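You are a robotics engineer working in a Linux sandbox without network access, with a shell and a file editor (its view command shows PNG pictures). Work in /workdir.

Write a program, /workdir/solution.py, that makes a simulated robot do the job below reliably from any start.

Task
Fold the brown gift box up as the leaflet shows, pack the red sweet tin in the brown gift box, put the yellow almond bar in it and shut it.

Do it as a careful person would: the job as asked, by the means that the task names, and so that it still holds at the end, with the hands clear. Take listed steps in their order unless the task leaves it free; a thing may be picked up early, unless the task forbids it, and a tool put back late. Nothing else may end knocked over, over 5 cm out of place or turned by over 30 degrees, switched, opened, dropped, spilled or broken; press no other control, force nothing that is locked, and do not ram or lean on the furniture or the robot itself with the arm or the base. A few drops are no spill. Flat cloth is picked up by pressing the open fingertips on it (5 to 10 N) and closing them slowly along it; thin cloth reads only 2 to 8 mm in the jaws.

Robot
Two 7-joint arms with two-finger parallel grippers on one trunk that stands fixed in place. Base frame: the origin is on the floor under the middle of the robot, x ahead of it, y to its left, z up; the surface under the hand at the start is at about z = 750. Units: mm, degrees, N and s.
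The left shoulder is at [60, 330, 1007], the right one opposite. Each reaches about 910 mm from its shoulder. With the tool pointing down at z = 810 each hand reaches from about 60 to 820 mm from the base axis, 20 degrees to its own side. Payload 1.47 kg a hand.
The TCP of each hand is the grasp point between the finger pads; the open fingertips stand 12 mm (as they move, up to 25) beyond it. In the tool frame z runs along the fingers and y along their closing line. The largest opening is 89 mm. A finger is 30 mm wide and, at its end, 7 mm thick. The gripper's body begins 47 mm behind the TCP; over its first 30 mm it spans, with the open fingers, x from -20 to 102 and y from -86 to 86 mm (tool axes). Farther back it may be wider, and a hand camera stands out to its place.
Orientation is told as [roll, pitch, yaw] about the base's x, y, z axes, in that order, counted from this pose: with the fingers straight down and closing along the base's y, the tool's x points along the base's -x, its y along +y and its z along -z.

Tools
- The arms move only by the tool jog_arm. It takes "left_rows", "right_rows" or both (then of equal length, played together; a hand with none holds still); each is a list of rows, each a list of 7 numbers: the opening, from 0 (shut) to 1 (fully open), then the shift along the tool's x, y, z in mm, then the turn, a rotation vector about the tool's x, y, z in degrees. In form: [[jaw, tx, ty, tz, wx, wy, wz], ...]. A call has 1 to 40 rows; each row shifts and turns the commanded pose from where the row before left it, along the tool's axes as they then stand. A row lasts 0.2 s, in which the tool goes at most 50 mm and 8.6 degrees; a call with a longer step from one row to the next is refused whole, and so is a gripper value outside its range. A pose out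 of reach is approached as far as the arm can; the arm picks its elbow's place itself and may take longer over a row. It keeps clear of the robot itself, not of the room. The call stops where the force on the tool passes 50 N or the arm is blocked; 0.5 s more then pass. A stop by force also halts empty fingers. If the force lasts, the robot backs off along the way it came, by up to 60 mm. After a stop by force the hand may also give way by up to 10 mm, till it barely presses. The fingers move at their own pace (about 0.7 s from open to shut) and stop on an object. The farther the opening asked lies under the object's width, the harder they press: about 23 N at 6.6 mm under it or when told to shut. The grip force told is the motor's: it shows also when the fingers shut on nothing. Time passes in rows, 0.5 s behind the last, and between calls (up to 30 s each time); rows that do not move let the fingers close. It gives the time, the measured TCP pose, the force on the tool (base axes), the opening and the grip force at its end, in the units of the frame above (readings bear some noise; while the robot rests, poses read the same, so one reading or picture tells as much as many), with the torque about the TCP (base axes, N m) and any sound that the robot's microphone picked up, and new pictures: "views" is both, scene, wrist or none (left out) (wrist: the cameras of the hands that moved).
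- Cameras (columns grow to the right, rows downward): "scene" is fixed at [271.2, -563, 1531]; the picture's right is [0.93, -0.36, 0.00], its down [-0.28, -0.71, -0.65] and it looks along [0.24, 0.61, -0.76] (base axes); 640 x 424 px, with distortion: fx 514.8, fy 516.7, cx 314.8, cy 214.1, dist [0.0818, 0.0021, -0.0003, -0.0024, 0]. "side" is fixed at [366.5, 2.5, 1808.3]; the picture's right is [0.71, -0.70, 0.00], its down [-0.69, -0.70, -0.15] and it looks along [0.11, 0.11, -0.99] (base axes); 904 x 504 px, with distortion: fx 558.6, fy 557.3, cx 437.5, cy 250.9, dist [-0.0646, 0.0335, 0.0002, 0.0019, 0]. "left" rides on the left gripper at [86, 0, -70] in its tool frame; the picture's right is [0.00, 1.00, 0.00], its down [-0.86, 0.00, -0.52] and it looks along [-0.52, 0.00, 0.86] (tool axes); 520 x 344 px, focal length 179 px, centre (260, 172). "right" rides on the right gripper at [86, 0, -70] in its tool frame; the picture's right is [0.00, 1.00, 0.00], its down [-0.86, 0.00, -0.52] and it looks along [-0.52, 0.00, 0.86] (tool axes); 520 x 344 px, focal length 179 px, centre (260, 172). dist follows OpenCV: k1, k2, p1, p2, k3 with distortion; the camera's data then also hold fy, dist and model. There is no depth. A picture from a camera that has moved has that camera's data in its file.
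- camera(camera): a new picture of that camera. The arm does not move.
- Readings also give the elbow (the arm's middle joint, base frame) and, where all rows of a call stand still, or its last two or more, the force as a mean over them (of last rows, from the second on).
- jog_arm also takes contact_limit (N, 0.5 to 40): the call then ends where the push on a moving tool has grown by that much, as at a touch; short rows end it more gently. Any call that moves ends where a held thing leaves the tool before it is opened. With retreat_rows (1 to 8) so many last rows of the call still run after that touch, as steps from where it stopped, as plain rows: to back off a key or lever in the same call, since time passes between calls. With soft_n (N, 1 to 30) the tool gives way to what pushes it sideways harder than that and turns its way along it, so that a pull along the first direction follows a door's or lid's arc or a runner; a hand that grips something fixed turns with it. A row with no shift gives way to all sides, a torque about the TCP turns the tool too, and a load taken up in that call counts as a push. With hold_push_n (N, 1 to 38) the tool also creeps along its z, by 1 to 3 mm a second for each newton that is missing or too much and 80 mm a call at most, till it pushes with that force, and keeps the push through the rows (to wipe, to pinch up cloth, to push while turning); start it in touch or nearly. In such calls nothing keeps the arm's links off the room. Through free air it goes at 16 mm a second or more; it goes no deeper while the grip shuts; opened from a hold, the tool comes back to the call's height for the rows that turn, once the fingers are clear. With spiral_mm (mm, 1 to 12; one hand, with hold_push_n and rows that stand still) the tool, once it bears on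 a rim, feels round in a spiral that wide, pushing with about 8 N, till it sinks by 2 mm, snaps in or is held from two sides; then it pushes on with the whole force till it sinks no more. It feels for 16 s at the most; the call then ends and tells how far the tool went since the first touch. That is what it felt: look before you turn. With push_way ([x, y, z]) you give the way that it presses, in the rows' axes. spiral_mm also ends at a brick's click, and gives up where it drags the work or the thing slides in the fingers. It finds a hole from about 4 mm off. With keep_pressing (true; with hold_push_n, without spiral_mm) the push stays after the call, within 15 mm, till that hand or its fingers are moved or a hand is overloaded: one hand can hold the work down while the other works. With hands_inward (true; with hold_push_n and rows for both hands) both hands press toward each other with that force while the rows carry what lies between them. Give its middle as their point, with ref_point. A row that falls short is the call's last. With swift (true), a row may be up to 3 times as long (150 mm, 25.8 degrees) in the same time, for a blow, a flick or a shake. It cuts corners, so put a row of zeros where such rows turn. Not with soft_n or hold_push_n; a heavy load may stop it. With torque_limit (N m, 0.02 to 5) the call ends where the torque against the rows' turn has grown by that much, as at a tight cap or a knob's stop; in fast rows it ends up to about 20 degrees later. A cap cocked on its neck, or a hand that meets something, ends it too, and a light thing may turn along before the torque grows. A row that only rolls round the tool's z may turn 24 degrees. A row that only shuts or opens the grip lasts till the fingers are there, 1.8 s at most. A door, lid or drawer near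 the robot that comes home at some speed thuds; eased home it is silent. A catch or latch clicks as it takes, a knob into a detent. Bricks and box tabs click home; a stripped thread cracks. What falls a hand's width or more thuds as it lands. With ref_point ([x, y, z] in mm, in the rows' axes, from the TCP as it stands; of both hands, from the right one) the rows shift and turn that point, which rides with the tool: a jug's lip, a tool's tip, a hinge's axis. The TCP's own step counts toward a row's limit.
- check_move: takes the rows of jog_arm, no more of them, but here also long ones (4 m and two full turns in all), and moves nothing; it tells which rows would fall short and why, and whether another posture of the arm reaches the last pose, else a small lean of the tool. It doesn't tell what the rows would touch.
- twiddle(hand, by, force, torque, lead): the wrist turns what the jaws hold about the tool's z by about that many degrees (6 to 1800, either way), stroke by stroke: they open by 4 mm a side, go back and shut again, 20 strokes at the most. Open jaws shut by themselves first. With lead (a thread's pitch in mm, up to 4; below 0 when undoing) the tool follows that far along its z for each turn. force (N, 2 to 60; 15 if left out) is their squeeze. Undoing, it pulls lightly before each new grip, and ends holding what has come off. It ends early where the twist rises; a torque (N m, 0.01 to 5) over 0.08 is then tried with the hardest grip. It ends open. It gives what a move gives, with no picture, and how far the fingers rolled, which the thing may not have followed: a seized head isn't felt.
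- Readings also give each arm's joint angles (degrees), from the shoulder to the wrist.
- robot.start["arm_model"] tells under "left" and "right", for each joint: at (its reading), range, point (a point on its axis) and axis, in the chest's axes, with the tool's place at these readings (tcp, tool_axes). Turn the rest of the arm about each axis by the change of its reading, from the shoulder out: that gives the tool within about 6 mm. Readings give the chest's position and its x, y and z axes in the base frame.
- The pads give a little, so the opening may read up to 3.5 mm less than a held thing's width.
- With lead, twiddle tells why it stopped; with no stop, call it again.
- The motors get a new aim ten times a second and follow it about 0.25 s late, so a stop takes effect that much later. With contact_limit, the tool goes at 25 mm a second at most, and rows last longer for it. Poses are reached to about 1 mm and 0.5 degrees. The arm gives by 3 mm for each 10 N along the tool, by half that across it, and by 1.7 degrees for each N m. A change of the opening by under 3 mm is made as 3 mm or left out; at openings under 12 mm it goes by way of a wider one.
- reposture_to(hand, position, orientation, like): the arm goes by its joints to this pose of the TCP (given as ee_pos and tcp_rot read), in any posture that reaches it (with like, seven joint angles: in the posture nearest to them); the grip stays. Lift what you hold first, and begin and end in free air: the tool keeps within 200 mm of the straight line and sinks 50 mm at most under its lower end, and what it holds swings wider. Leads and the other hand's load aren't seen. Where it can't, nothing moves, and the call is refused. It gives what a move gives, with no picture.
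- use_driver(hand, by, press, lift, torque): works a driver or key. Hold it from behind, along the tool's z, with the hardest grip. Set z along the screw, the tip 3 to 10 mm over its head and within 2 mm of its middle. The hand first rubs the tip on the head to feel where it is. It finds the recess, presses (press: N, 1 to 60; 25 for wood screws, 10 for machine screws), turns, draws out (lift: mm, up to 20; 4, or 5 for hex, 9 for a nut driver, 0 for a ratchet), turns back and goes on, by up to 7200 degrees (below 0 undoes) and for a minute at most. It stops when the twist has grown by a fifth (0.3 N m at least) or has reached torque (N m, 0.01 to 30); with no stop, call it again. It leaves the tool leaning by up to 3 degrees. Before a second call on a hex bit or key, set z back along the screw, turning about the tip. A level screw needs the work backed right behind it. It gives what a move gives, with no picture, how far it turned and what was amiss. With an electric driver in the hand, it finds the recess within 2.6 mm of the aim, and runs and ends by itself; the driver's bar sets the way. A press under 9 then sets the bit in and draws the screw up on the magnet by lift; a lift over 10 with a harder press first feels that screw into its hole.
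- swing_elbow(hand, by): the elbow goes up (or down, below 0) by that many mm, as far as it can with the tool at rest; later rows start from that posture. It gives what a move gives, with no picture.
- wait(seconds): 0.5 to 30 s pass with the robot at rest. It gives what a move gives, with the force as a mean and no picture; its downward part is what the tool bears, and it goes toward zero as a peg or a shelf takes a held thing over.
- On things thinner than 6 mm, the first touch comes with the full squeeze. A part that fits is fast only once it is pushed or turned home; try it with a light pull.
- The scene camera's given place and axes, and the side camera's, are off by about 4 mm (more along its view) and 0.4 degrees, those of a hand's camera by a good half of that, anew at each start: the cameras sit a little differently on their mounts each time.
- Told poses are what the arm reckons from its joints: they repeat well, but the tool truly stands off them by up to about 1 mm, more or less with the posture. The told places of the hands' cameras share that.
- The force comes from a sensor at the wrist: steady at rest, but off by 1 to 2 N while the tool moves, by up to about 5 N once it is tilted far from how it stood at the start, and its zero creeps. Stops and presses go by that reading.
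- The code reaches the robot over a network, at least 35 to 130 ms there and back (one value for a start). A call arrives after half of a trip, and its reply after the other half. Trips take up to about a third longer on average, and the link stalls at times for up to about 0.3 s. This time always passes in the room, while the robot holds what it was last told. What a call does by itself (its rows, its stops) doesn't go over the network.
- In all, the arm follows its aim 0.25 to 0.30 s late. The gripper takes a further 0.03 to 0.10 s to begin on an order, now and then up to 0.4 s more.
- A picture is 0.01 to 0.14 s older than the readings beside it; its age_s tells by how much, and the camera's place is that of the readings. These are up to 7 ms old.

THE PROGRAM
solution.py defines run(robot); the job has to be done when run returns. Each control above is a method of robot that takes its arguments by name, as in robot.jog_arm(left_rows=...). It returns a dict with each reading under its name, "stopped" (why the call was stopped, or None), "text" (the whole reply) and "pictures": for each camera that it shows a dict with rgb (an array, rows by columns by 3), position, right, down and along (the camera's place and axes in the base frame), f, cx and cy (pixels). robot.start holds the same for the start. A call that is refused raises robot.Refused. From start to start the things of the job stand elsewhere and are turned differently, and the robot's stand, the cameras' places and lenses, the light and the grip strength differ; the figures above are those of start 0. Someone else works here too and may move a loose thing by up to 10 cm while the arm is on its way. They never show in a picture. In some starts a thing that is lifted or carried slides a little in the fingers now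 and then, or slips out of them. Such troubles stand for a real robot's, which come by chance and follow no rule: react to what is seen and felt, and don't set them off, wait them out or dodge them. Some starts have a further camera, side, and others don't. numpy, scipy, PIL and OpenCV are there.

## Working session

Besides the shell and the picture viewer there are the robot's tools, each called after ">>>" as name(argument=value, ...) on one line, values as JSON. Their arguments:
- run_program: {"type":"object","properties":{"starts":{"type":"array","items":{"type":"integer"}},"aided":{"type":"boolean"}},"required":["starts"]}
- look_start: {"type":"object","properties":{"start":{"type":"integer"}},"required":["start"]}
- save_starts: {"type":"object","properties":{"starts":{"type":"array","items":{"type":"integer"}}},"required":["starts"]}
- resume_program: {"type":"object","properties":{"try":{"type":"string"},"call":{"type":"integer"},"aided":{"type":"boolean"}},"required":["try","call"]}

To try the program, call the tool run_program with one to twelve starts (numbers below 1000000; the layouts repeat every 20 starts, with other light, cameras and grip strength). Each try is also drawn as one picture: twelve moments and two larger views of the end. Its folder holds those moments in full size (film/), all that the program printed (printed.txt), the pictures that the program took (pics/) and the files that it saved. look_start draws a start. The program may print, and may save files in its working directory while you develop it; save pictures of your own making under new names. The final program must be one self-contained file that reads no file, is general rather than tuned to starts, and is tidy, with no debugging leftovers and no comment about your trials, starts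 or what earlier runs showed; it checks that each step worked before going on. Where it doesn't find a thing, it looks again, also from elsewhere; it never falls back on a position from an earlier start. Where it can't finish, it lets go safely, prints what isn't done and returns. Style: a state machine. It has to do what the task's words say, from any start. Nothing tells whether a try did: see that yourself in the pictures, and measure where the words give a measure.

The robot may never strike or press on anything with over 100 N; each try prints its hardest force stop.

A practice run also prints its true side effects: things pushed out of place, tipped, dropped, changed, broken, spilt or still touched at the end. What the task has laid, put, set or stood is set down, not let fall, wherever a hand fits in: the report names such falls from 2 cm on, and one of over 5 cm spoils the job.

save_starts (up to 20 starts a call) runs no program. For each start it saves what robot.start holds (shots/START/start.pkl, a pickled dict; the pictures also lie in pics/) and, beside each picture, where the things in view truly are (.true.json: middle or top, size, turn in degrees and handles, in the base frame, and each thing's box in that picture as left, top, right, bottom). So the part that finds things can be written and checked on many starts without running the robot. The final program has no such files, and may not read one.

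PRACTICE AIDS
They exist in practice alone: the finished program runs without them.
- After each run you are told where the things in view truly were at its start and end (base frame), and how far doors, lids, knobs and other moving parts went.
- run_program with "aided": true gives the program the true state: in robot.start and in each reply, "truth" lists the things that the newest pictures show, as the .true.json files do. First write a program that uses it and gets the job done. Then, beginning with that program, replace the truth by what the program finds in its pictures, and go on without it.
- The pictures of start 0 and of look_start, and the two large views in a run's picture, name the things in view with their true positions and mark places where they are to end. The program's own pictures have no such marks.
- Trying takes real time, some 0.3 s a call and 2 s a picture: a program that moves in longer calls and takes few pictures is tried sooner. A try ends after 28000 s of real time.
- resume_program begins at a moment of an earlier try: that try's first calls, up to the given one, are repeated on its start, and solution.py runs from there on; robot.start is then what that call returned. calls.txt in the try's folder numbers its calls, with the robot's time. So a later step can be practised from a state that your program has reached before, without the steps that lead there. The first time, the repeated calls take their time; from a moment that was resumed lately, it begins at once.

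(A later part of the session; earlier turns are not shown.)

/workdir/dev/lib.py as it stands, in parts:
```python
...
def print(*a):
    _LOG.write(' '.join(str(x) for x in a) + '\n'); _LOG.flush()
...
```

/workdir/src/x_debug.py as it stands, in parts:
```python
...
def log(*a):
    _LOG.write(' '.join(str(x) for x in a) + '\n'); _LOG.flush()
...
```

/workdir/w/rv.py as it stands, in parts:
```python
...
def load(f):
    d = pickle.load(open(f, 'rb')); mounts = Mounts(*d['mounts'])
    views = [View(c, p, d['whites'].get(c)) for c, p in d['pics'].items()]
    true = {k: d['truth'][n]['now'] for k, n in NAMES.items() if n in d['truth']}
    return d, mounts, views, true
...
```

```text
truly, at the end (base frame, mm): brown gift box middle [481.0, 27.0, 751.0], turned -91.0 degrees; brown gift box left wall top middle [482.0, 122.0, 815.0], turned to 90.2 degrees (shut 90.0, open 0.0); brown gift box right wall top middle [479.0, -68.0, 815.0], turned to 89.2 degrees (shut 90.0, open 0.0); brown gift box left outer wall middle [483.0, 125.0, 783.0], turned to 89.6 degrees (shut 90.0, open 0.0); brown gift box right outer wall middle [479.0, -72.0, 783.0], turned to 89.6 degrees (shut 90.0, open 0.0); brown gift box left inner wall middle [482.0, 118.0, 783.0], turned to 89.2 degrees (shut 90.0, open 0.0); brown gift box left lid wing middle [482.0, 110.0, 789.0], turned to 99.8 degrees (shut 90.0, open 0.0); brown gift box right inner wall middle [479.0, -64.0, 784.0], turned to 90.1 degrees (shut 90.0, open 0.0); brown gift box right lid wing middle [479.0, -55.0, 789.0], turned to 103.0 degrees (shut 90.0, open 0.0); brown gift box lid middle [481.0, 27.0, 812.0], turned to 90.9 degrees (shut 90.0, open 0.0); brown gift box front wall middle [416.0, 28.0, 783.0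], turned to 89.2 degrees (shut 90.0, open 0.0); brown gift box tuck flap middle [419.0, 28.0, 782.0], turned to 88.7 degrees (shut 90.0, open 0.0); brown gift box back wall middle [544.0, 26.0, 783.0], turned to 91.2 degrees (shut 90.0, open 0.0); lid middle [835.0, 275.0, 849.0], turned -75.0 degrees; carob jar middle [835.0, 275.0, 801.0], turned -75.0 degrees; small dish middle [835.0, -345.0, 763.0], turned -90.0 degrees
truly, parts that move: brown gift box left front ear turns from 90 (shut) to 0 (open) degrees: -0 at the start, -16 to 166 on the way, 89.6 at the end; brown gift box front wall turns from 90 (shut) to 0 (open) degrees: 0 at the start, 0 to 142.5 on the way, 89.2 at the end; brown gift box left outer wall turns from 90 (shut) to 0 (open) degrees: 0 at the start, 0 to 90.4 on the way, 89.6 at the end; brown gift box left wall top turns from 90 (shut) to 0 (open) degrees: 0 at the start, -0.3 to 99.3 on the way, 90.2 at the end; brown gift box right front ear turns from 90 (shut) to 0 (open) degrees: -0 at the start, -16 to 164.4 on the way, 89.6 at the end; brown gift box left inner wall turns from 90 (shut) to 0 (open) degrees: 0 at the start, 0 to 110 on the way, 89.2 at the end; brown gift box right wall top turns from 90 (shut) to 0 (open) degrees: 0 at the start, 0 to 90.1 on the way, 89.2 at the end; brown gift box right inner wall turns from 90 (shut) to 0 (open) degrees: 0 at the start, 0 to 109.1 on the way, 90.1 at the end
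The box is folded, packed and shut.

start 135: the program ran to its end; ended at 371 s after 254 calls; force stops 0; side effects: none; picture: runs/041_start135/film.png
truly, at the start (base frame, mm): brown gift box middle [563.0, -23.0, 751.0], turned -60.0 degrees; red sweet tin middle [607.0, 266.0, 760.0], turned -86.0 degrees; brown gift box inside top [567.0, -21.0, 753.0], turned -60.0 degrees; yellow almond bar middle [600.0, -362.0, 759.0], turned -86.0 degrees; brown gift box front wall middle [481.0, -70.0, 751.0], turned to 0.0 degrees (shut 90.0, open 0.0); brown gift box right front ear middle [543.0, -177.0, 751.0], turned to -0.0 degrees (shut 90.0, open 0.0); brown gift box left inner wall middle [464.0, 150.0, 751.0], turned to 0.0 degrees (shut 90.0, open 0.0); brown gift box left wall top middle [481.0, 120.0, 751.0], turned to 0.0 degrees (shut 90.0, open 0.0); brown gift box right outer wall middle [628.0, -135.0, 751.0], turned to 0.0 degrees (shut 90.0, open 0.0); brown gift box left front ear middle [420.0, 37.0, 751.0], turned to -0.0 degrees (shut 90.0, open 0.0); brown gift box left outer wall middle [498.0, 90.0, 751.0], turned to 0.0 degrees (shut 90.0, open 0.0); brown gift box right wall top middle [646.0, -166.0, 751.0], turned to 0.0 degrees (shut 90.0, open 0.0); brown gift box right inner wall middle [663.0, -195.0, 751.0], turned to 0.0 degrees (shut 90.0, open 0.0); brown gift box left back ear middle [583.0, 131.0, 751.0], turned to 0.0 degrees (shut 90.0, open 0.0); brown gift box right back ear middle [707.0, -83.0, 751.0], turned to 0.0 degrees (shut 90.0, open 0.0); brown gift box back wall middle [646.0, 25.0, 751.0], turned to -0.0 degrees (shut 90.0, open 0.0)
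truly, at the end (base frame, mm): brown gift box middle [496.0, -19.0, 751.0], turned -90.0 degrees; brown gift box left wall top middle [496.0, 76.0, 814.0], turned to 91.1 degrees (shut 90.0, open 0.0); brown gift box right wall top middle [496.0, -114.0, 814.0], turned to 90.5 degrees (shut 90.0, open 0.0); brown gift box left outer wall middle [496.0, 80.0, 783.0], turned to 89.6 degrees (shut 90.0, open 0.0); brown gift box right outer wall middle [496.0, -118.0, 783.0], turned to 89.6 degrees (shut 90.0, open 0.0); brown gift box left inner wall middle [496.0, 72.0, 783.0], turned to 88.3 degrees (shut 90.0, open 0.0); brown gift box right inner wall middle [496.0, -110.0, 783.0], turned to 88.9 degrees (shut 90.0, open 0.0); brown gift box left lid wing middle [496.0, 63.0, 789.0], turned to 102.9 degrees (shut 90.0, open 0.0); brown gift box right lid wing middle [496.0, -102.0, 789.0], turned to 100.1 degrees (shut 90.0, open 0.0); brown gift box lid middle [496.0, -19.0, 812.0], turned to 90.9 degrees (shut 90.0, open 0.0); brown gift box front wall middle [431.0, -19.0, 783.0], turned to 89.2 degrees (shut 90.0, open 0.0); brown gift box tuck flap middle [434.0, -19.0, 782.0], turned to 88.7 degrees (shut 90.0, open 0.0); brown gift box back wall middle [559.0, -19.0, 783.0], turned to 91.2 degrees (shut 90.0, open 0.0); lid middle [885.0, 225.0, 849.0], turned -75.0 degrees; carob jar middle [885.0, 225.0, 801.0], turned -75.0 degrees
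truly, parts that move: brown gift box front wall turns from 90 (shut) to 0 (open) degrees: 0 at the start, 0 to 142 on the way, 89.2 at the end; brown gift box right front ear turns from 90 (shut) to 0 (open) degrees: -0 at the start, -14.4 to 162.7 on the way, 89.6 at the end; brown gift box left inner wall turns from 90 (shut) to 0 (open) degrees: 0 at the start, 0 to 108.6 on the way, 88.3 at the end; brown gift box left wall top turns from 90 (shut) to 0 (open) degrees: 0 at the start, 0 to 98.4 on the way, 91.1 at the end; brown gift box right outer wall turns from 90 (shut) to 0 (open) degrees: 0 at the start, 0 to 90.4 on the way, 89.6 at the end; brown gift box left front ear turns from 90 (shut) to 0 (open) degrees: -0 at the start, -14.4 to 166.7 on the way, 89.6 at the end; brown gift box left outer wall turns from 90 (shut) to 0 (open) degrees: 0 at the start, 0 to 90.4 on the way, 89.6 at the end; brown gift box right wall top turns from 90 (shut) to 0 (open) degrees: 0 at the start, -0.3 to 99.2 on the way, 90.5 at the end
The box is folded, packed and shut.

start 139: the program ran to its end; ended at 311 s after 215 calls; force stops 0; side effects: none; picture: runs/041_start139/film.png
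truly, at the start (base frame, mm): brown gift box middle [482.0, 25.0, 751.0], turned -101.0 degrees; red sweet tin middle [501.0, 312.0, 760.0], turned -116.0 degrees; brown gift box inside top [486.0, 24.0, 753.0], turned -101.0 degrees; yellow almond bar middle [497.0, -305.0, 759.0], turned -99.0 degrees; brown gift box right front ear middle [365.0, -78.0, 751.0], turned to -0.0 degrees (shut 90.0, open 0.0); brown gift box right inner wall middle [443.0, -170.0, 751.0], turned to 0.0 degrees (shut 90.0, open 0.0); brown gift box right wall top middle [450.0, -137.0, 751.0], turned to 0.0 degrees (shut 90.0, open 0.0); brown gift box right outer wall middle [457.0, -103.0, 751.0], turned to 0.0 degrees (shut 90.0, open 0.0); brown gift box left front ear middle [413.0, 164.0, 751.0], turned to -0.0 degrees (shut 90.0, open 0.0); brown gift box front wall middle [388.0, 43.0, 751.0], turned to 0.0 degrees (shut 90.0, open 0.0); brown gift box left outer wall middle [507.0, 152.0, 751.0], turned to 0.0 degrees (shut 90.0, open 0.0); brown gift box left wall top middle [514.0, 187.0, 751.0], turned to 0.0 degrees (shut 90.0, open 0.0); brown gift box right back ear middle [550.0, -115.0, 751.0], turned to 0.0 degrees (shut 90.0, open 0.0); brown gift box left inner wall middle [520.0, 220.0, 751.0], turned to 0.0 degrees (shut 90.0, open 0.0); brown gift box left back ear middle [598.0, 128.0, 751.0], turned to 0.0 degrees (shut 90.0, open 0.0); brown gift box back wall middle [576.0, 6.0, 751.0], turned to -0.0 degrees (shut 90.0, open 0.0)
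truly, at the end (base frame, mm): brown gift box middle [450.0, 28.0, 751.0], turned -88.0 degrees; red sweet tin middle [456.0, 70.0, 763.0], turned -179.0 degrees; brown gift box inside top [454.0, 28.0, 753.0], turned -88.0 degrees; yellow almond bar middle [497.0, -305.0, 759.0], turned -99.0 degrees; brown gift box right lid wing middle [494.0, -52.0, 878.0], turned to 103.3 degrees (shut 90.0, open 0.0); brown gift box right wall top middle [453.0, -68.0, 815.0], turned to 90.0 degrees (shut 90.0, open 0.0); brown gift box right outer wall middle [453.0, -71.0, 783.0], turned to 89.6 degrees (shut 90.0, open 0.0); brown gift box right inner wall middle [453.0, -64.0, 783.0], turned to 89.3 degrees (shut 90.0, open 0.0); brown gift box tuck flap middle [490.0, 29.0, 953.0], turned to 61.8 degrees (shut 90.0, open 0.0); brown gift box lid middle [514.0, 30.0, 877.0], turned to -0.5 degrees (shut 90.0, open 0.0); brown gift box left lid wing middle [488.0, 112.0, 878.0], turned to 100.1 degrees (shut 90.0, open 0.0); brown gift box front wall middle [386.0, 25.0, 783.0], turned to 90.2 degrees (shut 90.0, open 0.0); brown gift box back wall middle [514.0, 30.0, 783.0], turned to 89.9 degrees (shut 90.0, open 0.0); brown gift box left wall top middle [446.0, 123.0, 814.0], turned to 91.8 degrees (shut 90.0, open 0.0); brown gift box left outer wall middle [446.0, 126.0, 783.0], turned to 89.6 degrees (shut 90.0, open 0.0); brown gift box left inner wall middle [446.0, 119.0, 783.0], turned to 87.5 degrees (shut 90.0, open 0.0)
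truly, parts that move: brown gift box right front ear turns from 90 (shut) to 0 (open) degrees: -0 at the start, -19.2 to 164.6 on the way, 89.6 at the end; brown gift box right inner wall turns from 90 (shut) to 0 (open) degrees: 0 at the start, 0 to 108.8 on the way, 89.3 at the end; brown gift box right wall top turns from 90 (shut) to 0 (open) degrees: 0 at the start, 0 to 98.3 on the way, 90 at the end; brown gift box right outer wall turns from 90 (shut) to 0 (open) degrees: 0 at the start, 0 to 90.4 on the way, 89.6 at the end; brown gift box left front ear turns from 90 (shut) to 0 (open) degrees: -0 at the start, -19.2 to 164.6 on the way, 89.6 at the end; brown gift box front wall turns from 90 (shut) to 0 (open) degrees: 0 at the start, 0 to 143.8 on the way, 90.2 at the end; brown gift box left outer wall turns from 90 (shut) to 0 (open) degrees: 0 at the start, 0 to 90.4 on the way, 89.6 at the end; brown gift box left wall top turns from 90 (shut) to 0 (open) degrees: 0 at the start, -0.3 to 99.3 on the way, 91.8 at the end
While trying to pack the tin and the bar: a pose was out of reach.
While trying to pack the tin and the bar: a pose was out of reach.
While trying to pack the tin and the bar: a pose was out of reach.

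start 120: the program ran to its end; ended at 361 s after 258 calls; force stops 0; side effects: none; picture: runs/041_start120/film.png
truly, at the start (base frame, mm): brown gift box middle [467.0, 54.0, 751.0], turned -83.0 degrees; red sweet tin middle [487.0, 353.0, 760.0], turned -94.0 degrees; brown gift box inside top [471.0, 54.0, 753.0], turned -83.0 degrees; yellow almond bar middle [493.0, -254.0, 759.0], turned -91.0 degrees; brown gift box right front ear middle [388.0, -80.0, 751.0], turned to -0.0 degrees (shut 90.0, open 0.0); brown gift box right outer wall middle [482.0, -75.0, 751.0], turned to 0.0 degrees (shut 90.0, open 0.0); brown gift box right wall top middle [487.0, -110.0, 751.0], turned to 0.0 degrees (shut 90.0, open 0.0); brown gift box right inner wall middle [491.0, -144.0, 751.0], turned to 0.0 degrees (shut 90.0, open 0.0); brown gift box front wall middle [372.0, 42.0, 751.0], turned to 0.0 degrees (shut 90.0, open 0.0); brown gift box left front ear middle [358.0, 165.0, 751.0], turned to -0.0 degrees (shut 90.0, open 0.0); brown gift box left outer wall middle [451.0, 183.0, 751.0], turned to 0.0 degrees (shut 90.0, open 0.0); brown gift box left wall top middle [447.0, 217.0, 751.0], turned to 0.0 degrees (shut 90.0, open 0.0); brown gift box left inner wall middle [443.0, 251.0, 751.0], turned to 0.0 degrees (shut 90.0, open 0.0); brown gift box right back ear middle [575.0, -58.0, 751.0], turned to 0.0 degrees (shut 90.0, open 0.0); brown gift box back wall middle [562.0, 65.0, 751.0], turned to -0.0 degrees (shut 90.0, open 0.0); brown gift box left back ear middle [545.0, 188.0, 751.0], turned to 0.0 degrees (shut 90.0, open 0.0)
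truly, at the end (base frame, mm): brown gift box left wall top middle [460.0, 155.0, 814.0], turned to 90.5 degrees (shut 90.0, open 0.0); brown gift box right wall top middle [459.0, -35.0, 815.0], turned to 89.7 degrees (shut 90.0, open 0.0); brown gift box left outer wall middle [460.0, 159.0, 783.0], turned to 89.6 degrees (shut 90.0, open 0.0); brown gift box right outer wall middle [459.0, -38.0, 783.0], turned to 89.6 degrees (shut 90.0, open 0.0); brown gift box left inner wall middle [460.0, 152.0, 783.0], turned to 88.9 degrees (shut 90.0, open 0.0); brown gift box right inner wall middle [459.0, -31.0, 784.0], turned to 89.7 degrees (shut 90.0, open 0.0); brown gift box left lid wing middle [460.0, 143.0, 789.0], turned to 100.0 degrees (shut 90.0, open 0.0); brown gift box right lid wing middle [459.0, -21.0, 789.0], turned to 103.0 degrees (shut 90.0, open 0.0); brown gift box lid middle [460.0, 60.0, 812.0], turned to 90.9 degrees (shut 90.0, open 0.0); brown gift box front wall middle [395.0, 60.0, 783.0], turned to 89.2 degrees (shut 90.0, open 0.0); brown gift box tuck flap middle [398.0, 60.0, 782.0], turned to 88.7 degrees (shut 90.0, open 0.0); brown gift box back wall middle [523.0, 60.0, 783.0], turned to 91.2 degrees (shut 90.0, open 0.0); lid middle [785.0, 325.0, 849.0], turned -75.0 degrees; carob jar middle [785.0, 325.0, 801.0], turned -75.0 degrees; small dish middle [785.0, -295.0, 763.0], turned -90.0 degrees; green napkin middle [735.0, 607.0, 768.0], its own corners [[623.0, 655.0, 754.0], [674.0, 582.0, 751.0], [776.0, 607.0, 751.0], [733.0, 721.0, 752.0]], 22% lying open
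truly, parts that move: brown gift box right front ear turns from 90 (shut) to 0 (open) degrees: -0 at the start, -14.9 to 164 on the way, 89.6 at the end; brown gift box right outer wall turns from 90 (shut) to 0 (open) degrees: 0 at the start, 0 to 90.4 on the way, 89.6 at the end; brown gift box right wall top turns from 90 (shut) to 0 (open) degrees: 0 at the start, 0 to 90.7 on the way, 89.7 at the end; brown gift box right inner wall turns from 90 (shut) to 0 (open) degrees: 0 at the start, 0 to 109.9 on the way, 89.7 at the end; brown gift box front wall turns from 90 (shut) to 0 (open) degrees: 0 at the start, 0 to 142.2 on the way, 89.2 at the end; brown gift box left front ear turns from 90 (shut) to 0 (open) degrees: -0 at the start, -14.9 to 164 on the way, 89.6 at the end; brown gift box left outer wall turns from 90 (shut) to 0 (open) degrees: 0 at the start, 0 to 90.4 on the way, 89.6 at the end; brown gift box left wall top turns from 90 (shut) to 0 (open) degrees: 0 at the start, -0.3 to 99.3 on the way, 90.5 at the end
The box is folded, packed and shut.

start 129: the program ran to its end; ended at 387 s after 271 calls; force stops 0; side effects: none; picture: runs/041_start129/film.png
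truly, at the start (base frame, mm): brown gift box middle [524.0, 8.0, 751.0], turned -107.0 degrees; red sweet tin middle [544.0, 300.0, 760.0], turned -79.0 degrees; brown gift box inside top [528.0, 7.0, 753.0], turned -107.0 degrees; yellow almond bar middle [556.0, -309.0, 759.0], turned -92.0 degrees; brown gift box left front ear middle [471.0, 154.0, 751.0], turned to -0.0 degrees (shut 90.0, open 0.0); brown gift box left wall top middle [574.0, 165.0, 751.0], turned to 0.0 degrees (shut 90.0, open 0.0); brown gift box left outer wall middle [563.0, 132.0, 751.0], turned to 0.0 degrees (shut 90.0, open 0.0); brown gift box left inner wall middle [584.0, 198.0, 751.0], turned to 0.0 degrees (shut 90.0, open 0.0); brown gift box front wall middle [433.0, 37.0, 751.0], turned to 0.0 degrees (shut 90.0, open 0.0); brown gift box left back ear middle [651.0, 98.0, 751.0], turned to 0.0 degrees (shut 90.0, open 0.0); brown gift box back wall middle [616.0, -21.0, 751.0], turned to -0.0 degrees (shut 90.0, open 0.0); napkin middle [761.0, -576.0, 752.0], its own corners [[689.0, -491.0, 751.0], [686.0, -503.0, 752.0], [694.0, -500.0, 753.0], [696.0, -499.0, 755.0]], 27% lying open; brown gift box right front ear middle [397.0, -82.0, 751.0], turned to -0.0 degrees (shut 90.0, open 0.0); lid middle [835.0, 275.0, 849.0], turned -75.0 degrees; brown gift box left lid wing middle [739.0, 56.0, 751.0], turned to 0.0 degrees (shut 90.0, open 0.0); brown gift box right outer wall middle [485.0, -116.0, 751.0], turned to 0.0 degrees (shut 90.0, open 0.0)
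truly, at the end (base frame, mm): brown gift box middle [479.0, 19.0, 751.0], turned -93.0 degrees; brown gift box left wall top middle [485.0, 114.0, 814.0], turned to 91.8 degrees (shut 90.0, open 0.0); brown gift box right wall top middle [474.0, -76.0, 814.0], turned to 90.8 degrees (shut 90.0, open 0.0); brown gift box left outer wall middle [485.0, 118.0, 783.0], turned to 89.6 degrees (shut 90.0, open 0.0); brown gift box right outer wall middle [473.0, -79.0, 783.0], turned to 89.6 degrees (shut 90.0, open 0.0); brown gift box left inner wall middle [485.0, 111.0, 783.0], turned to 87.6 degrees (shut 90.0, open 0.0); brown gift box right inner wall middle [474.0, -72.0, 783.0], turned to 88.6 degrees (shut 90.0, open 0.0); brown gift box left lid wing middle [484.0, 102.0, 789.0], turned to 99.9 degrees (shut 90.0, open 0.0); brown gift box right lid wing middle [474.0, -62.0, 789.0], turned to 103.1 degrees (shut 90.0, open 0.0); brown gift box lid middle [480.0, 19.0, 812.0], turned to 91.0 degrees (shut 90.0, open 0.0); brown gift box front wall middle [415.0, 23.0, 783.0], turned to 89.2 degrees (shut 90.0, open 0.0); brown gift box tuck flap middle [418.0, 23.0, 782.0], turned to 88.6 degrees (shut 90.0, open 0.0); brown gift box back wall middle [543.0, 16.0, 783.0], turned to 91.1 degrees (shut 90.0, open 0.0); lid middle [835.0, 275.0, 849.0], turned -75.0 degrees; carob jar middle [835.0, 275.0, 801.0], turned -75.0 degrees; green napkin middle [785.0, 557.0, 768.0], its own corners [[673.0, 605.0, 754.0], [724.0, 533.0, 751.0], [826.0, 558.0, 751.0], [783.0, 671.0, 752.0]], 22% lying open
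truly, parts that move: brown gift box left front ear turns from 90 (shut) to 0 (open) degrees: -0 at the start, -14.5 to 164.3 on the way, 89.6 at the end; brown gift box left wall top turns from 90 (shut) to 0 (open) degrees: 0 at the start, -0.3 to 99.3 on the way, 91.8 at the end; brown gift box left outer wall turns from 90 (shut) to 0 (open) degrees: 0 at the start, 0 to 90.4 on the way, 89.6 at the end; brown gift box left inner wall turns from 90 (shut) to 0 (open) degrees: 0 at the start, 0 to 110.5 on the way, 87.6 at the end; brown gift box front wall turns from 90 (shut) to 0 (open) degrees: 0 at the start, 0 to 142 on the way, 89.2 at the end; brown gift box left back ear turns from 90 (shut) to 0 (open) degrees: 0 at the start, -78.4 to 158.3 on the way, 89.6 at the end; brown gift box back wall turns from 90 (shut) to 0 (open) degrees: -0 at the start, -0 to 162.5 on the way, 91.1 at the end; brown gift box right front ear turns from 90 (shut) to 0 (open) degrees: -0 at the start, -14.5 to 165 on the way, 89.6 at the end
The box is folded, packed and shut.

start 137: the program ran to its end; ended at 364 s after 253 calls; force stops 0; side effects: none; picture: runs/041_start137/film.png
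truly, at the start (base frame, mm): brown gift box middle [563.0, 0.0, 751.0], turned -90.0 degrees; red sweet tin middle [594.0, 304.0, 760.0], turned -86.0 degrees; brown gift box inside top [567.0, 0.0, 753.0], turned -90.0 degrees; yellow almond bar middle [602.0, -311.0, 759.0], turned -85.0 degrees; brown gift box left front ear middle [469.0, 124.0, 751.0], turned to -0.0 degrees (shut 90.0, open 0.0); brown gift box right front ear middle [469.0, -124.0, 751.0], turned to -0.0 degrees (shut 90.0, open 0.0); brown gift box left inner wall middle [563.0, 199.0, 751.0], turned to 0.0 degrees (shut 90.0, open 0.0); brown gift box left wall top middle [563.0, 165.0, 751.0], turned to 0.0 degrees (shut 90.0, open 0.0); brown gift box right inner wall middle [563.0, -199.0, 751.0], turned to 0.0 degrees (shut 90.0, open 0.0); brown gift box right wall top middle [563.0, -165.0, 751.0], turned to 0.0 degrees (shut 90.0, open 0.0); brown gift box right outer wall middle [563.0, -130.0, 751.0], turned to 0.0 degrees (shut 90.0, open 0.0); brown gift box left outer wall middle [563.0, 130.0, 751.0], turned to 0.0 degrees (shut 90.0, open 0.0); brown gift box front wall middle [468.0, 0.0, 751.0], turned to 0.0 degrees (shut 90.0, open 0.0); brown gift box right back ear middle [657.0, -124.0, 751.0], turned to 0.0 degrees (shut 90.0, open 0.0); brown gift box left back ear middle [657.0, 123.0, 751.0], turned to 0.0 degrees (shut 90.0, open 0.0); brown gift box back wall middle [659.0, 0.0, 751.0], turned to -0.0 degrees (shut 90.0, open 0.0)
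truly, at the end (base frame, mm): brown gift box left wall top middle [496.0, 104.0, 814.0], turned to 92.3 degrees (shut 90.0, open 0.0); brown gift box right wall top middle [490.0, -86.0, 815.0], turned to 89.2 degrees (shut 90.0, open 0.0); brown gift box left outer wall middle [496.0, 107.0, 783.0], turned to 89.6 degrees (shut 90.0, open 0.0); brown gift box right outer wall middle [490.0, -90.0, 783.0], turned to 89.6 degrees (shut 90.0, open 0.0); brown gift box left inner wall middle [496.0, 100.0, 783.0], turned to 87.0 degrees (shut 90.0, open 0.0); brown gift box right inner wall middle [490.0, -82.0, 784.0], turned to 90.1 degrees (shut 90.0, open 0.0); brown gift box left lid wing middle [495.0, 92.0, 789.0], turned to 99.9 degrees (shut 90.0, open 0.0); brown gift box right lid wing middle [490.0, -73.0, 789.0], turned to 103.1 degrees (shut 90.0, open 0.0); brown gift box lid middle [493.0, 9.0, 812.0], turned to 91.0 degrees (shut 90.0, open 0.0); brown gift box front wall middle [428.0, 11.0, 783.0], turned to 89.2 degrees (shut 90.0, open 0.0); brown gift box tuck flap middle [431.0, 11.0, 782.0], turned to 88.6 degrees (shut 90.0, open 0.0); brown gift box back wall middle [556.0, 7.0, 783.0], turned to 91.2 degrees (shut 90.0, open 0.0); lid middle [885.0, 275.0, 849.0], turned -75.0 degrees; carob jar middle [885.0, 275.0, 801.0], turned -75.0 degrees
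truly, parts that move: brown gift box left front ear turns from 90 (shut) to 0 (open) degrees: -0 at the start, -12.7 to 165.4 on the way, 89.6 at the end; brown gift box right front ear turns from 90 (shut) to 0 (open) degrees: -0 at the start, -12.7 to 165.5 on the way, 89.6 at the end; brown gift box left inner wall turns from 90 (shut) to 0 (open) degrees: 0 at the start, 0 to 110.3 on the way, 87 at the end; brown gift box left wall top turns from 90 (shut) to 0 (open) degrees: 0 at the start, -0.3 to 99.4 on the way, 92.3 at the end; brown gift box right inner wall turns from 90 (shut) to 0 (open) degrees: 0 at the start, 0 to 110 on the way, 90.1 at the end; brown gift box right wall top turns from 90 (shut) to 0 (open) degrees: 0 at the start, -0.1 to 90.9 on the way, 89.2 at the end; brown gift box right outer wall turns from 90 (shut) to 0 (open) degrees: 0 at the start, 0 to 90.4 on the way, 89.6 at the end; brown gift box left outer wall turns from 90 (shut) to 0 (open) degrees: 0 at the start, 0 to 90.4 on the way, 89.6 at the end
The box is folded, packed and shut.

start 138: the program ran to its end; ended at 371 s after 260 calls; force stops 0; side effects: none; picture: runs/041_start138/film.png
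truly, at the start (base frame, mm): brown gift box middle [520.0, 6.0, 751.0], turned -101.0 degrees; red sweet tin middle [544.0, 311.0, 760.0], turned -77.0 degrees; brown gift box inside top [524.0, 5.0, 753.0], turned -101.0 degrees; yellow almond bar middle [550.0, -310.0, 759.0], turned -90.0 degrees; brown gift box left front ear middle [452.0, 145.0, 751.0], turned to -0.0 degrees (shut 90.0, open 0.0); brown gift box left outer wall middle [546.0, 133.0, 751.0], turned to 0.0 degrees (shut 90.0, open 0.0); brown gift box left wall top middle [552.0, 167.0, 751.0], turned to 0.0 degrees (shut 90.0, open 0.0); brown gift box left inner wall middle [559.0, 201.0, 751.0], turned to 0.0 degrees (shut 90.0, open 0.0); brown gift box front wall middle [427.0, 24.0, 751.0], turned to 0.0 degrees (shut 90.0, open 0.0); brown gift box left back ear middle [637.0, 109.0, 751.0], turned to 0.0 degrees (shut 90.0, open 0.0); brown gift box back wall middle [614.0, -13.0, 751.0], turned to -0.0 degrees (shut 90.0, open 0.0); brown gift box right front ear middle [404.0, -97.0, 751.0], turned to -0.0 degrees (shut 90.0, open 0.0); brown gift box right outer wall middle [495.0, -122.0, 751.0], turned to 0.0 degrees (shut 90.0, open 0.0); brown gift box left lid wing middle [729.0, 77.0, 751.0], turned to 0.0 degrees (shut 90.0, open 0.0); napkin middle [761.0, -576.0, 752.0], its own corners [[689.0, -491.0, 751.0], [686.0, -503.0, 752.0], [694.0, -500.0, 753.0], [696.0, -499.0, 755.0]], 27% lying open; brown gift box right wall top middle [488.0, -156.0, 751.0], turned to 0.0 degrees (shut 90.0, open 0.0)
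truly, at the end (base frame, mm): brown gift box left wall top middle [479.0, 109.0, 814.0], turned to 90.5 degrees (shut 90.0, open 0.0); brown gift box right wall top middle [472.0, -82.0, 815.0], turned to 88.4 degrees (shut 90.0, open 0.0); brown gift box left outer wall middle [479.0, 112.0, 783.0], turned to 89.6 degrees (shut 90.0, open 0.0); brown gift box right outer wall middle [472.0, -85.0, 783.0], turned to 89.6 degrees (shut 90.0, open 0.0); brown gift box left inner wall middle [479.0, 105.0, 783.0], turned to 88.9 degrees (shut 90.0, open 0.0); brown gift box right inner wall middle [472.0, -78.0, 784.0], turned to 90.9 degrees (shut 90.0, open 0.0); brown gift box left lid wing middle [478.0, 97.0, 789.0], turned to 99.8 degrees (shut 90.0, open 0.0); brown gift box right lid wing middle [473.0, -68.0, 789.0], turned to 103.1 degrees (shut 90.0, open 0.0); brown gift box lid middle [476.0, 14.0, 812.0], turned to 91.0 degrees (shut 90.0, open 0.0); brown gift box front wall middle [411.0, 16.0, 783.0], turned to 89.2 degrees (shut 90.0, open 0.0); brown gift box tuck flap middle [414.0, 16.0, 782.0], turned to 88.6 degrees (shut 90.0, open 0.0); brown gift box back wall middle [539.0, 11.0, 783.0], turned to 91.2 degrees (shut 90.0, open 0.0); lid middle [835.0, 275.0, 849.0], turned -75.0 degrees; carob jar middle [835.0, 275.0, 801.0], turned -75.0 degrees; small dish middle [835.0, -345.0, 763.0], turned -90.0 degrees; green napkin middle [785.0, 557.0, 768.0], its own corners [[673.0, 605.0, 754.0], [724.0, 533.0, 751.0], [826.0, 558.0, 751.0], [783.0, 671.0, 752.0]], 22% lying open
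truly, parts that move: brown gift box left front ear turns from 90 (shut) to 0 (open) degrees: -0 at the start, -17.2 to 164.3 on the way, 89.6 at the end; brown gift box left outer wall turns from 90 (shut) to 0 (open) degrees: 0 at the start, 0 to 90.4 on the way, 89.6 at the end; brown gift box left wall top turns from 90 (shut) to 0 (open) degrees: 0 at the start, -0.3 to 99.3 on the way, 90.5 at the end; brown gift box left inner wall turns from 90 (shut) to 0 (open) degrees: 0 at the start, 0 to 108.6 on the way, 88.9 at the end; brown gift box front wall turns from 90 (shut) to 0 (open) degrees: 0 at the start, 0 to 142.9 on the way, 89.2 at the end; brown gift box left back ear turns from 90 (shut) to 0 (open) degrees: 0 at the start, -78.5 to 157.5 on the way, 89.6 at the end; brown gift box back wall turns from 90 (shut) to 0 (open) degrees: -0 at the start, -0 to 162.5 on the way, 91.2 at the end; brown gift box right front ear turns from 90 (shut) to 0 (open) degrees: -0 at the start, -17.2 to 165.8 on the way, 89.6 at the end
The box is folded, packed and shut.
```

```bash
cd /workdir; for s in 122 139; do echo "== $s"; awk '/-- check_packed/{c++} c>=1' runs/041_start$s/log.txt | cut -c1-230; done
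```

```text
== 122
-- check_packed -1
   BOX [475.  -25.6  -3.2] err [-1.  -0.6 -0.2] 1314/1607 
   ITEM the tin [527.5 260.1 750.  -79.1] err [-0.5 -0.9 -0.1]
-- pick_up 1
  [194] t=289.7 pick_up:1086 l:F[0 0 0]w82.1   
  [195] t=291.3 pick_up:1088 l:F[1 0 0]w82.1   
   ITEM the tin [528.2 261.7 750.  100.6] err [ 0.2  0.7 -0.4]
  [197] t=292.4 pick_up:1088 l:F[ 0 -1 0]w82.1 tin[562 308 760 -80  0]  
   ITEM the tin None err 
TROUBLE the tin is no longer where it was
-- recover 1
  [199] t=294.6 clear_hands:737 l:F[ 0 0 -1]w82.1 tin[573 322 760 -80  0]  
  [200] t=297.2 clear_hands:738 l:F[0 0 0]w0.0   
  [201] t=298.8 clear_hands:738 r:F[0 0 0]w0.0   
   BOX [474.8 -25.4  -3.2] err [-1.2 -0.4 -0.2] 1300/1570 
-- check_packed 1
   BOX [474.7 -25.4  -3.2] err [-1.3 -0.4 -0.2] 1301/1568 
   ITEM the tin [571.4 320.9 750.  -79.6] err [-1.6 -1.1  0.4]
-- pick_up 1
  [206] t=306.2 pick_up:1086 l:F[0 0 0]w82.1   
  [207] t=307.6 pick_up:1088 l:F[1 0 0]w82.1   
   ITEM the tin [572.7 323.  750.   99.8] err [-0.3  1.  -0.2]
  [209] t=308.7 pick_up:1088 l:F[0 0 0]w82.1   
   ITEM the tin [572.7 323.  750.   99.7] err [-0.3  1.  -0.3]
  [211] t=309.7 pick_up:1094 l:F[0 0 0]w82.1   
  [212] t=311.3 pick_up:1095 l:F[1 0 0]w82.1   
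  [213] t=313.0 pick_up:1097 l:F[0 0 0]w55.9   
-- put_in 1
  [214] t=319.7 put_in:1112 l:F[ 1 0 -1]w55.9 tin[474 -10 834 177  0]  
   BOX [475.6 -25.2  -3.3] err [-0.4 -0.2 -0.3] 980/1390 
   ITEM the tin [472.7  -9.7 823.6  -3.2] err [-1.3  0.3 -0.2]
  [220] t=321.8 put_in:1122 l:F[ 1 0 -1]w55.9 tin[479 -10 826 177  0]  
  [221] t=325.3 put_in:1123 l:F[0 0 0]w55.9 tin[486 -11 763 177  0] STOP stopped in row 3 (left hand): the force on the tool changed by as much as was asked; the c 
  [222] t=326.7 put_in:1127 l:F[0 0 0]w63.2   
  [223] t=328.2 push_aside:1142 l:F[1 0 0]w0.0   
  [224] t=329.6 push_aside:1143 l:F[0 0 0]w0.0 tin[488 19 763 175  0]  
  [225] t=331.4 push_aside:1144 l:F[0 0 0]w0.0   
  [226] t=333.0 put_in:1132 l:F[ 1 -1 0]w0.0   
-- check_packed 1
   BOX [475.1 -22.8  -3.3] err [-0.9  0.2 -0.3] 1295/1612 
   ITEM the tin [489.8  25.1 750.   -1.4] err [0.8 6.1 3.6]
   ITEM the bar [ 535.4 -358.3  750.    87.9] err [-0.6  0.7  0.9]
-- pick_up -1
  [231] t=340.7 pick_up:1086 r:F[0 0 0]w69.7   
  [232] t=342.3 pick_up:1088 r:F[0 0 0]w69.7   
   ITEM the bar [ 535.9 -359.3  750.   -92.5] err [-0.1 -0.3  0.5]
  [234] t=343.4 pick_up:1088 r:F[0 0 0]w69.7   
   ITEM the bar [ 536.2 -359.4  750.   -92.4] err [ 0.2 -0.4  0.6]
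  [236] t=344.4 pick_up:1094 r:F[0 0 0]w69.7   
  [237] t=346.0 pick_up:1095 r:F[0 0 0]w69.7   
  [238] t=347.7 pick_up:1097 r:F[0 0 0]w44.0   
-- put_in -1
  [239] t=353.9 put_in:1112 r:F[ 0 0 -1]w44.0 bar[466 -46 834 -4  0]  
   BOX [475.3 -23.2  -3.1] err [-0.7 -0.2 -0.1] 1097/1375 
   ITEM the bar [464.9 -45.  825.1  -3.6] err [-1.1  1.   0.4]
  [245] t=356.3 put_in:1122 r:F[ 0 0 -1]w44.0 bar[472 -46 824 -3  0]  
  [246] t=359.8 put_in:1123 r:F[-2 -1 3]w44.0 bar[478 -47 762 -3  0] STOP stopped in row 3 (right hand): the force on the tool changed by as much as was asked; the  
  [247] t=360.8 put_in:1127 r:F[0 0 0]w51.3   
  [248] t=362.4 put_in:1131 r:F[0 0 0]w51.3   
  [249] t=363.9 put_in:1132 r:F[0 0 0]w0.0   ['right hand out of reach, approached as far as the arm can: row 4 (row 4: joint 1, 7 at its end (1 is at the shoulder); s']
TROUBLE a pose was out of reach
-- recover -1
  [250] t=366.0 clear_hands:737 r:F[0 0 0]w0.0   ['right hand out of reach, approached as far as the arm can: row 7 (row 7: joint 1, 7 at its end (1 is at the shoulder); s']
TROUBLE a pose was out of reach
-- recover -1
  [251] t=366.8 by_parking:682 r:F[0 0 0]w0.0   ['right hand out of reach, approached as far as the arm can: row 1 (row 1: joint 1, 7 at its end (1 is at the shoulder); s']
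TROUBLE a pose was out of reach
QUIT
END 366.8 back=90 front=90 Lbear=90 Lfear=90 Linner=88 Lwing=103 Louter=90 Ltop=91 lid=-1 Rbear=90 Rfear=90 Rinner=88 Rwing=100 Router=90 Rtop=91 tuck=63
== 139
-- check_packed 1
   BOX [449.3  25.5   2. ] err [-0.7 -0.5  0. ] 1238/1595 
   ITEM the tin [499.2 312.7 750.   63.9] err [-1.8 -0.3 -0.1]
-- pick_up 1
  [192] t=282.0 pick_up:1086 l:F[0 1 0]w82.0   
  [193] t=283.3 pick_up:1088 l:F[-1 0 0]w82.0   
   ITEM the tin [500.3 313.1 750.   64.1] err [-0.7  0.1  0.1]
  [195] t=284.8 pick_up:1088 l:F[0 0 0]w82.0   
   ITEM the tin [500.3 313.1 750.   64.1] err [-0.7  0.1  0.1]
  [197] t=285.7 pick_up:1094 l:F[0 0 1]w82.0   
  [198] t=287.3 pick_up:1095 l:F[0 0 1]w82.0   
  [199] t=289.0 pick_up:1097 l:F[0 0 3]w56.0   
-- put_in 1
  [200] t=294.5 put_in:1112 l:F[-1 0 -1]w56.0 tin[ 447  41 831 -178  4]  
   BOX [449.6  26.6   2. ] err [-0.4  0.6  0. ] 1198/1455 
   ITEM the tin None err 
  [206] t=296.4 put_in:1122 l:F[0 0 0]w56.0 tin[ 452  42 822 -178  4]  
  [207] t=299.6 put_in:1123 l:F[0 0 0]w56.0 tin[ 458  43 766 -178  3] STOP stopped in row 3 (left hand): the force on the tool changed by as much as was asked; the c 
  [208] t=300.6 put_in:1127 l:F[0 0 0]w63.2   
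  [209] t=302.2 push_aside:1142 l:F[-1 0 0]w0.0   
  [210] t=303.6 push_aside:1143 l:F[0 0 0]w0.0 tin[ 456  70 763 -179  0]  
  [211] t=305.5 push_aside:1144 l:F[0 0 1]w0.0   
  [212] t=306.8 put_in:1132 l:F[0 0 0]w0.0   ['left hand out of reach, approached as far as the arm can: row 3 (row 3: joint 1, 7 at its end (1 is at the shoulder); sh']
TROUBLE a pose was out of reach
-- recover 1
  [213] t=308.8 clear_hands:737 l:F[0 0 0]w0.0   ['left hand out of reach, approached as far as the arm can: row 7 (row 7: joint 1, 7 at its end (1 is at the shoulder); sh']
TROUBLE a pose was out of reach
-- recover 1
  [214] t=310.6 clear_hands:737 l:F[0 1 0]w0.0   ['left hand out of reach, approached as far as the arm can: row 6 (row 6: joint 1, 3, 7 at its end (1 is at the shoulder);']
TROUBLE a pose was out of reach
-- recover 1
  [215] t=311.4 by_parking:682 l:F[0 1 0]w0.0   ['left hand out of reach, approached as far as the arm can: row 1 (row 1: joint 1, 3, 7 at its end (1 is at the shoulder);']
TROUBLE a pose was out of reach
QUIT
END 311.4 back=90 front=90 Lbear=90 Lfear=90 Linner=88 Lwing=100 Louter=90 Ltop=92 lid=-0 Rbear=90 Rfear=90 Rinner=89 Rwing=103 Router=90 Rtop=90 tuck=62
```

```bash
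cd /workdir && tail -22 runs/041_start139/joints.txt | cut -c1-200; python3 - <<'EOF'
import pickle
d=pickle.load(open('/workdir/shots/0/start.pkl','rb'))
m=d['arm_model']['right']
print({k:(v if k!='joints' else [j['range'] for j in v]) for k,v in m.items()} if isinstance(m,dict) else m)
EOF
```

```text
183 jog_arm t=261.4 L [106 -65 -98 136  -9  30 -82] [501. 126. 892.] R [ 118  -64 -100  132   -8   23  -80] [506. -58. 892.]
184 jog_arm t=263.8 L [107 -65 -98 135  -9  29 -82] [501. 118. 893.] R [ 119  -65 -100  132   -8   23  -80] [504. -56. 892.]
185 wait t=267.4 L [107 -65 -98 135  -9  29 -82] [501. 118. 893.] R [ 119  -65 -100  132   -8   23  -80] [504. -56. 892.]
186 jog_arm t=270.0 L [100 -65 -94 135  -8  35 -82] [500. 156. 913.] R [111 -64 -96 133  -8  30 -80] [504. -94. 912.]
187 jog_arm t=272.6 L [  74  -61  -63  140  -44   77 -142] [407. 323. 943.] R [  84  -57  -65  138  -43   74 -136] [ 417. -264.  943.]
192 jog_arm t=282.0 L [ 65 -46 -60 142 -32  66 -89] [409. 317. 934.] R [  84  -57  -65  138  -43   74 -136] [ 416. -264.  943.]
193 jog_arm t=283.3 L [ 87 -12 -75 134 -35  51 -81] [493. 299. 890.] R [  84  -57  -65  138  -43   74 -136] [ 416. -264.  943.]
195 jog_arm t=284.8 L [ 123  -17 -114  136  -47   42  -71] [494. 300. 815.] R [  84  -57  -65  138  -43   74 -136] [ 416. -264.  943.]
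197 jog_arm t=285.7 L [ 125  -19 -116  136  -50   42  -69] [494. 299. 805.] R [  84  -57  -65  138  -43   74 -136] [ 416. -265.  943.]
198 jog_arm t=287.3 L [ 130  -24 -122  136  -58   42  -63] [494. 300. 781.] R [  84  -57  -65  138  -43   74 -136] [ 416. -264.  943.]
199 jog_arm t=289.0 L [ 130  -24 -121  136  -58   42  -64] [494. 299. 781.] R [  84  -57  -65  138  -43   74 -136] [ 416. -265.  943.]
200 jog_arm t=294.5 L [ 112   11  -71  137    1   29 -136] [432.  41. 855.] R [  84  -57  -65  138  -43   74 -136] [ 417. -265.  943.]
206 jog_arm t=296.4 L [ 107   13  -67  137    4   27 -139] [436.  43. 846.] R [  84  -57  -65  138  -43   74 -136] [ 416. -264.  943.]
207 jog_arm t=299.6 L [  90   22  -48  136   17   19 -148] [442.  43. 789.] R [  84  -57  -65  138  -43   74 -136] [ 416. -265.  943.]
208 jog_arm t=300.6 L [  90   22  -48  136   17   19 -148] [442.  43. 789.] R [  84  -57  -65  138  -43   74 -136] [ 416. -264.  943.]
209 jog_arm t=302.2 L [  90   27  -45  129   20   23 -146] [448.  -2. 790.] R [  84  -57  -65  138  -43   74 -136] [ 416. -265.  943.]
210 jog_arm t=303.6 L [  89   23  -47  135   17   19 -148] [446.  36. 790.] R [  84  -57  -65  138  -43   74 -136] [ 416. -264.  943.]
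211 jog_arm t=305.5 L [ 154    9 -106  141   -6   32 -124] [377.  22. 868.] R [  84  -57  -65  138  -43   74 -136] [ 417. -264.  943.]
212 jog_arm t=306.8 L [ 176   32 -159  155   20   49 -176] [376. 225. 919.] R [  84  -57  -65  138  -43   74 -136] [ 416. -264.  943.]
213 jog_arm t=308.8 L [ 175   41 -168  143   14   70 -176] [ 363.  253. 1027.] R [  84  -57  -65  138  -43   74 -136] [ 416. -264.  943.]
214 jog_arm t=310.6 L [ 175   40 -173  125   10   88 -176] [ 350.  278. 1137.] R [  84  -57  -65  138  -43   74 -136] [ 416. -264.  943.]
215 jog_arm t=311.4 L [ 174   40 -173  128   10   86 -176] [ 356.  281. 1116.] R [  84  -57  -65  138  -43   74 -136] [ 416. -264.  943.]
{'at': [46.99, -15.23, -8.82, 108.91, -2.25, 86.2, -141.38], 'range': [[-175.0, 175.0], [-116.0, 118.0], [-175.0, 175.0], [-3.0, 181.0], [-175.0, 175.0], [-95.0, 178.0], [-175.0, 175.0]], 'point': [[60.0, -330.0, 0.0], [60.0, -330.0, 0.0], [7.5, -386.3, 282.7], [47.5, -355.2, 296.3], [320.5, -141.0, 350.6], [320.5, -141.0, 350.6], [379.7, -93.6, 253.6]], 'axis': [[0.0, 0.0, 1.0], [-0.7313, 0.6821, 0.0], [-0.1792, -0.1921, 0.9649], [-0.6217, 0.7822, 0.0403], [0.7794, 0.6229, -0.0671], [-0.6242, 0.7812, 0.0011], [-0.0012, 0.0004, -1.0]], 'slides': [False, False, False, False, False, False, False], 'tcp': [379.6, -93.5, 103.8], 'tool_axes': [[-1.0, -0.0002, 0.0012], [-0.0002, 1.0, 0.0004], [-0.0012, 0.0004, -1.0]]}
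```

```bash
cd /workdir && cat > w/jp.py <<'EOF'
import re, sys, glob
import numpy as np
for run in sorted(glob.glob(f'runs/{sys.argv[1]}_start*')):
    where = {}
    for l in open(run + '/log.txt'):
        m = re.match(r'\s*\[(\d+)\] t=\S+ (\w+):(\d+) ((?:[lr]:F\[.*?\]w\S+ ?)*)', l)
        if m: where[int(m[1])] = (m[2], m[3], m[4])
    out = []
    for l in open(run + '/joints.txt'):
        n = int(l.split()[0]); v = [np.array(x.split(), float) for x in re.findall(r'\[(.*?)\]', l)]
        w = where.get(n)
        if w and re.match(sys.argv[2], w[0] + ':' + w[1]):
            for h, j, p in (('l', v[0], v[1]), ('r', v[2], v[3])):
                if h + ':F' in w[2]: out.append(f"{h}{w[1]}:{j[[0,1,2,6]].astype(int)}".replace('  ', ' ').replace('[ ', '[').replace('  ', ' '))
    print(run[-3:], ' '.join(out))
EOF
python3 w/jp.py 041 'put_in:(1112|1131|1132)|push_aside:1144|shut'
```

```text
120 l1112:[97 4 -61 -134] l1144:[107 -12 -64 -109] l1132:[74 -56 -67 -150] r1112:[91 18 -45 -133] r1131:[99 8 -48 -120] r1132:[81 -42 -63 -142] l1187:[71 9 -42 -62] r1187:[115 -69 -105 -155] r1190:[116 -70 -107 -156] r1191:[116 -71 -108 -157] l1193:[69 3 -32 -54] r1194:[103 -71 -101 -158] l1198:[65 12 -31 -65] l1199:[65 13 -30 -65] l1201:[65 7 -30 -61] l1202:[64 -41 -64 -162] r1202:[82 -42 -64 -142]
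121 l1112:[148 -24 -108 -105] l1144:[140 -23 -93 -99] l1132:[84 -60 -69 -142] r1112:[161 -31 -112 -98] r1131:[150 -27 -98 -94] r1132:[91 -58 -70 -134] l1187:[82 23 -59 -70] r1187:[109 -86 -103 -140] r1190:[109 -87 -105 -141] r1191:[109 -88 -106 -142] l1193:[89 14 -52 -63] r1194:[99 -88 -100 -146] l1198:[79 22 -46 -72] l1199:[78 23 -46 -72] l1201:[80 17 -48 -68] l1202:[78 -47 -70 -152] r1202:[91 -56 -70 -135]
122 l1112:[157 -35 -108 -100] l1144:[153 -34 -98 -93] l1132:[94 -60 -71 -138] r1112:[107 15 -68 -141] r1131:[146 12 -102 -132] r1132:[175 25 -164 -176]
128 l1112:[122 -27 -94 -114] l1144:[108 -25 -76 -110] l1132:[79 -56 -75 -158] r1112:[55 25 -7 -120] r1131:[60 18 -7 -114] r1132:[40 -8 -22 -166] l1187:[78 15 -60 -77] r1187:[132 -65 -107 -160] r1190:[132 -67 -109 -158] r1191:[133 -69 -110 -159] l1193:[81 4 -53 -67] r1194:[120 -69 -104 -156] l1198:[73 16 -49 -79] l1199:[73 17 -48 -80] l1201:[74 10 -50 -74] l1202:[75 -44 -78 -167] r1202:[97 -32 -72 -139]
129 l1112:[150 -26 -108 -106] l1144:[141 -26 -93 -100] l1132:[89 -60 -72 -144] r1112:[160 -25 -114 -98] r1131:[149 -24 -97 -93] r1132:[86 -61 -66 -132] l1187:[85 26 -62 -74] r1187:[104 -87 -104 -134] r1190:[105 -88 -106 -135] r1191:[104 -89 -107 -137] l1193:[97 17 -60 -68] r1194:[94 -90 -101 -142] l1198:[85 26 -52 -76] l1199:[84 27 -51 -77] l1201:[86 20 -54 -72] l1202:[84 -48 -73 -152] r1202:[86 -60 -66 -131]
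131 l1112:[130 -16 -93 -109] l1144:[116 -20 -72 -100] l1132:[74 -64 -66 -145] r1112:[96 18 -48 -134] r1131:[107 8 -54 -120] r1132:[84 -45 -64 -140] l1187:[78 8 -49 -60] r1187:[114 -71 -105 -150] r1190:[116 -72 -108 -151] r1191:[116 -73 -109 -152] l1193:[72 -8 -27 26] l1193:[75 2 -37 -53] r1194:[104 -75 -103 -154] l1198:[71 11 -36 -65] l1199:[70 12 -36 -65] l1201:[70 5 -36 -61] l1202:[66 -50 -64 -155] r1202:[84 -46 -64 -139]
133 l1112:[93 8 -52 -132] l1144:[96 -1 -49 -115] l1132:[73 -50 -64 -148] r1112:[96 12 -52 -133] r1131:[106 0 -57 -115] r1132:[80 -50 -65 -143] l1187:[67 12 -35 -58] r1187:[105 -75 -104 -153] r1190:[107 -75 -106 -154] r1191:[107 -76 -107 -155] l1193:[72 7 -31 -52] r1194:[94 -78 -100 -157] l1198:[67 15 -29 -62] l1199:[67 16 -29 -62] l1201:[67 10 -29 -58] l1202:[66 -41 -61 -156] r1202:[79 -49 -64 -143]
134 l1112:[154 -21 -113 -108] l1144:[141 -24 -94 -99] l1132:[86 -60 -70 -142] r1112:[88 16 -46 -136] r1131:[94 5 -47 -121] r1132:[78 -39 -65 -148] l1187:[83 24 -60 -71] r1187:[110 -72 -104 -156] r1190:[111 -73 -106 -157] r1191:[111 -74 -107 -158] l1193:[89 14 -52 -62] r1194:[99 -75 -101 -159] l1198:[79 23 -46 -71] l1199:[79 24 -45 -72] l1201:[80 17 -47 -67] l1202:[79 -46 -70 -152] r1202:[82 -44 -68 -144]
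135 l1112:[-22 38 72 -98] l1144:[-24 33 78 -93] l1132:[-87 58 109 -136] r1112:[147 -26 -107 -105] r1131:[132 -19 -89 -104] r1132:[87 -56 -72 -144] l1187:[-72 89 79 -141] r1187:[79 27 -58 -71] l1190:[-72 90 76 -142] l1191:[-72 91 76 -144] r1193:[128 19 -84 -40] r1193:[88 18 -53 -65] l1194:[-80 90 80 -148] r1198:[78 26 -46 -73] r1199:[78 27 -46 -73] r1201:[79 21 -48 -68] l1202:[-88 57 108 -137] r1202:[80 -43 -72 -153]
137 l1112:[152 -31 -108 -103] l1144:[146 -30 -97 -97] l1132:[90 -58 -73 -142] r1112:[154 -31 -108 -98] r1131:[144 -26 -96 -96] r1132:[88 -58 -69 -136] l1187:[82 30 -61 -74] r1187:[105 -87 -102 -140] r1190:[105 -88 -104 -141] r1191:[105 -89 -105 -143] l1193:[95 22 -59 -69] r1194:[95 -89 -99 -147] l1198:[83 29 -51 -76] l1199:[82 30 -50 -76] l1201:[84 24 -53 -72] l1202:[85 -45 -73 -151] r1202:[88 -57 -69 -136]
138 l1112:[156 -21 -114 -108] l1144:[143 -28 -93 -96] l1132:[88 -61 -70 -142] r1112:[159 -22 -114 -102] r1131:[144 -23 -94 -95] r1132:[86 -61 -67 -134] l1187:[84 25 -60 -71] r1187:[103 -88 -103 -138] r1190:[103 -89 -105 -139] r1191:[103 -90 -106 -140] l1193:[94 17 -56 -64] r1194:[92 -90 -100 -145] l1198:[83 25 -49 -73] l1199:[82 26 -48 -73] l1201:[84 19 -51 -69] l1202:[82 -49 -70 -150] r1202:[86 -60 -67 -135]
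139 l1112:[112 11 -71 -136] l1144:[154 9 -106 -124] l1132:[176 32 -159 -176]
```

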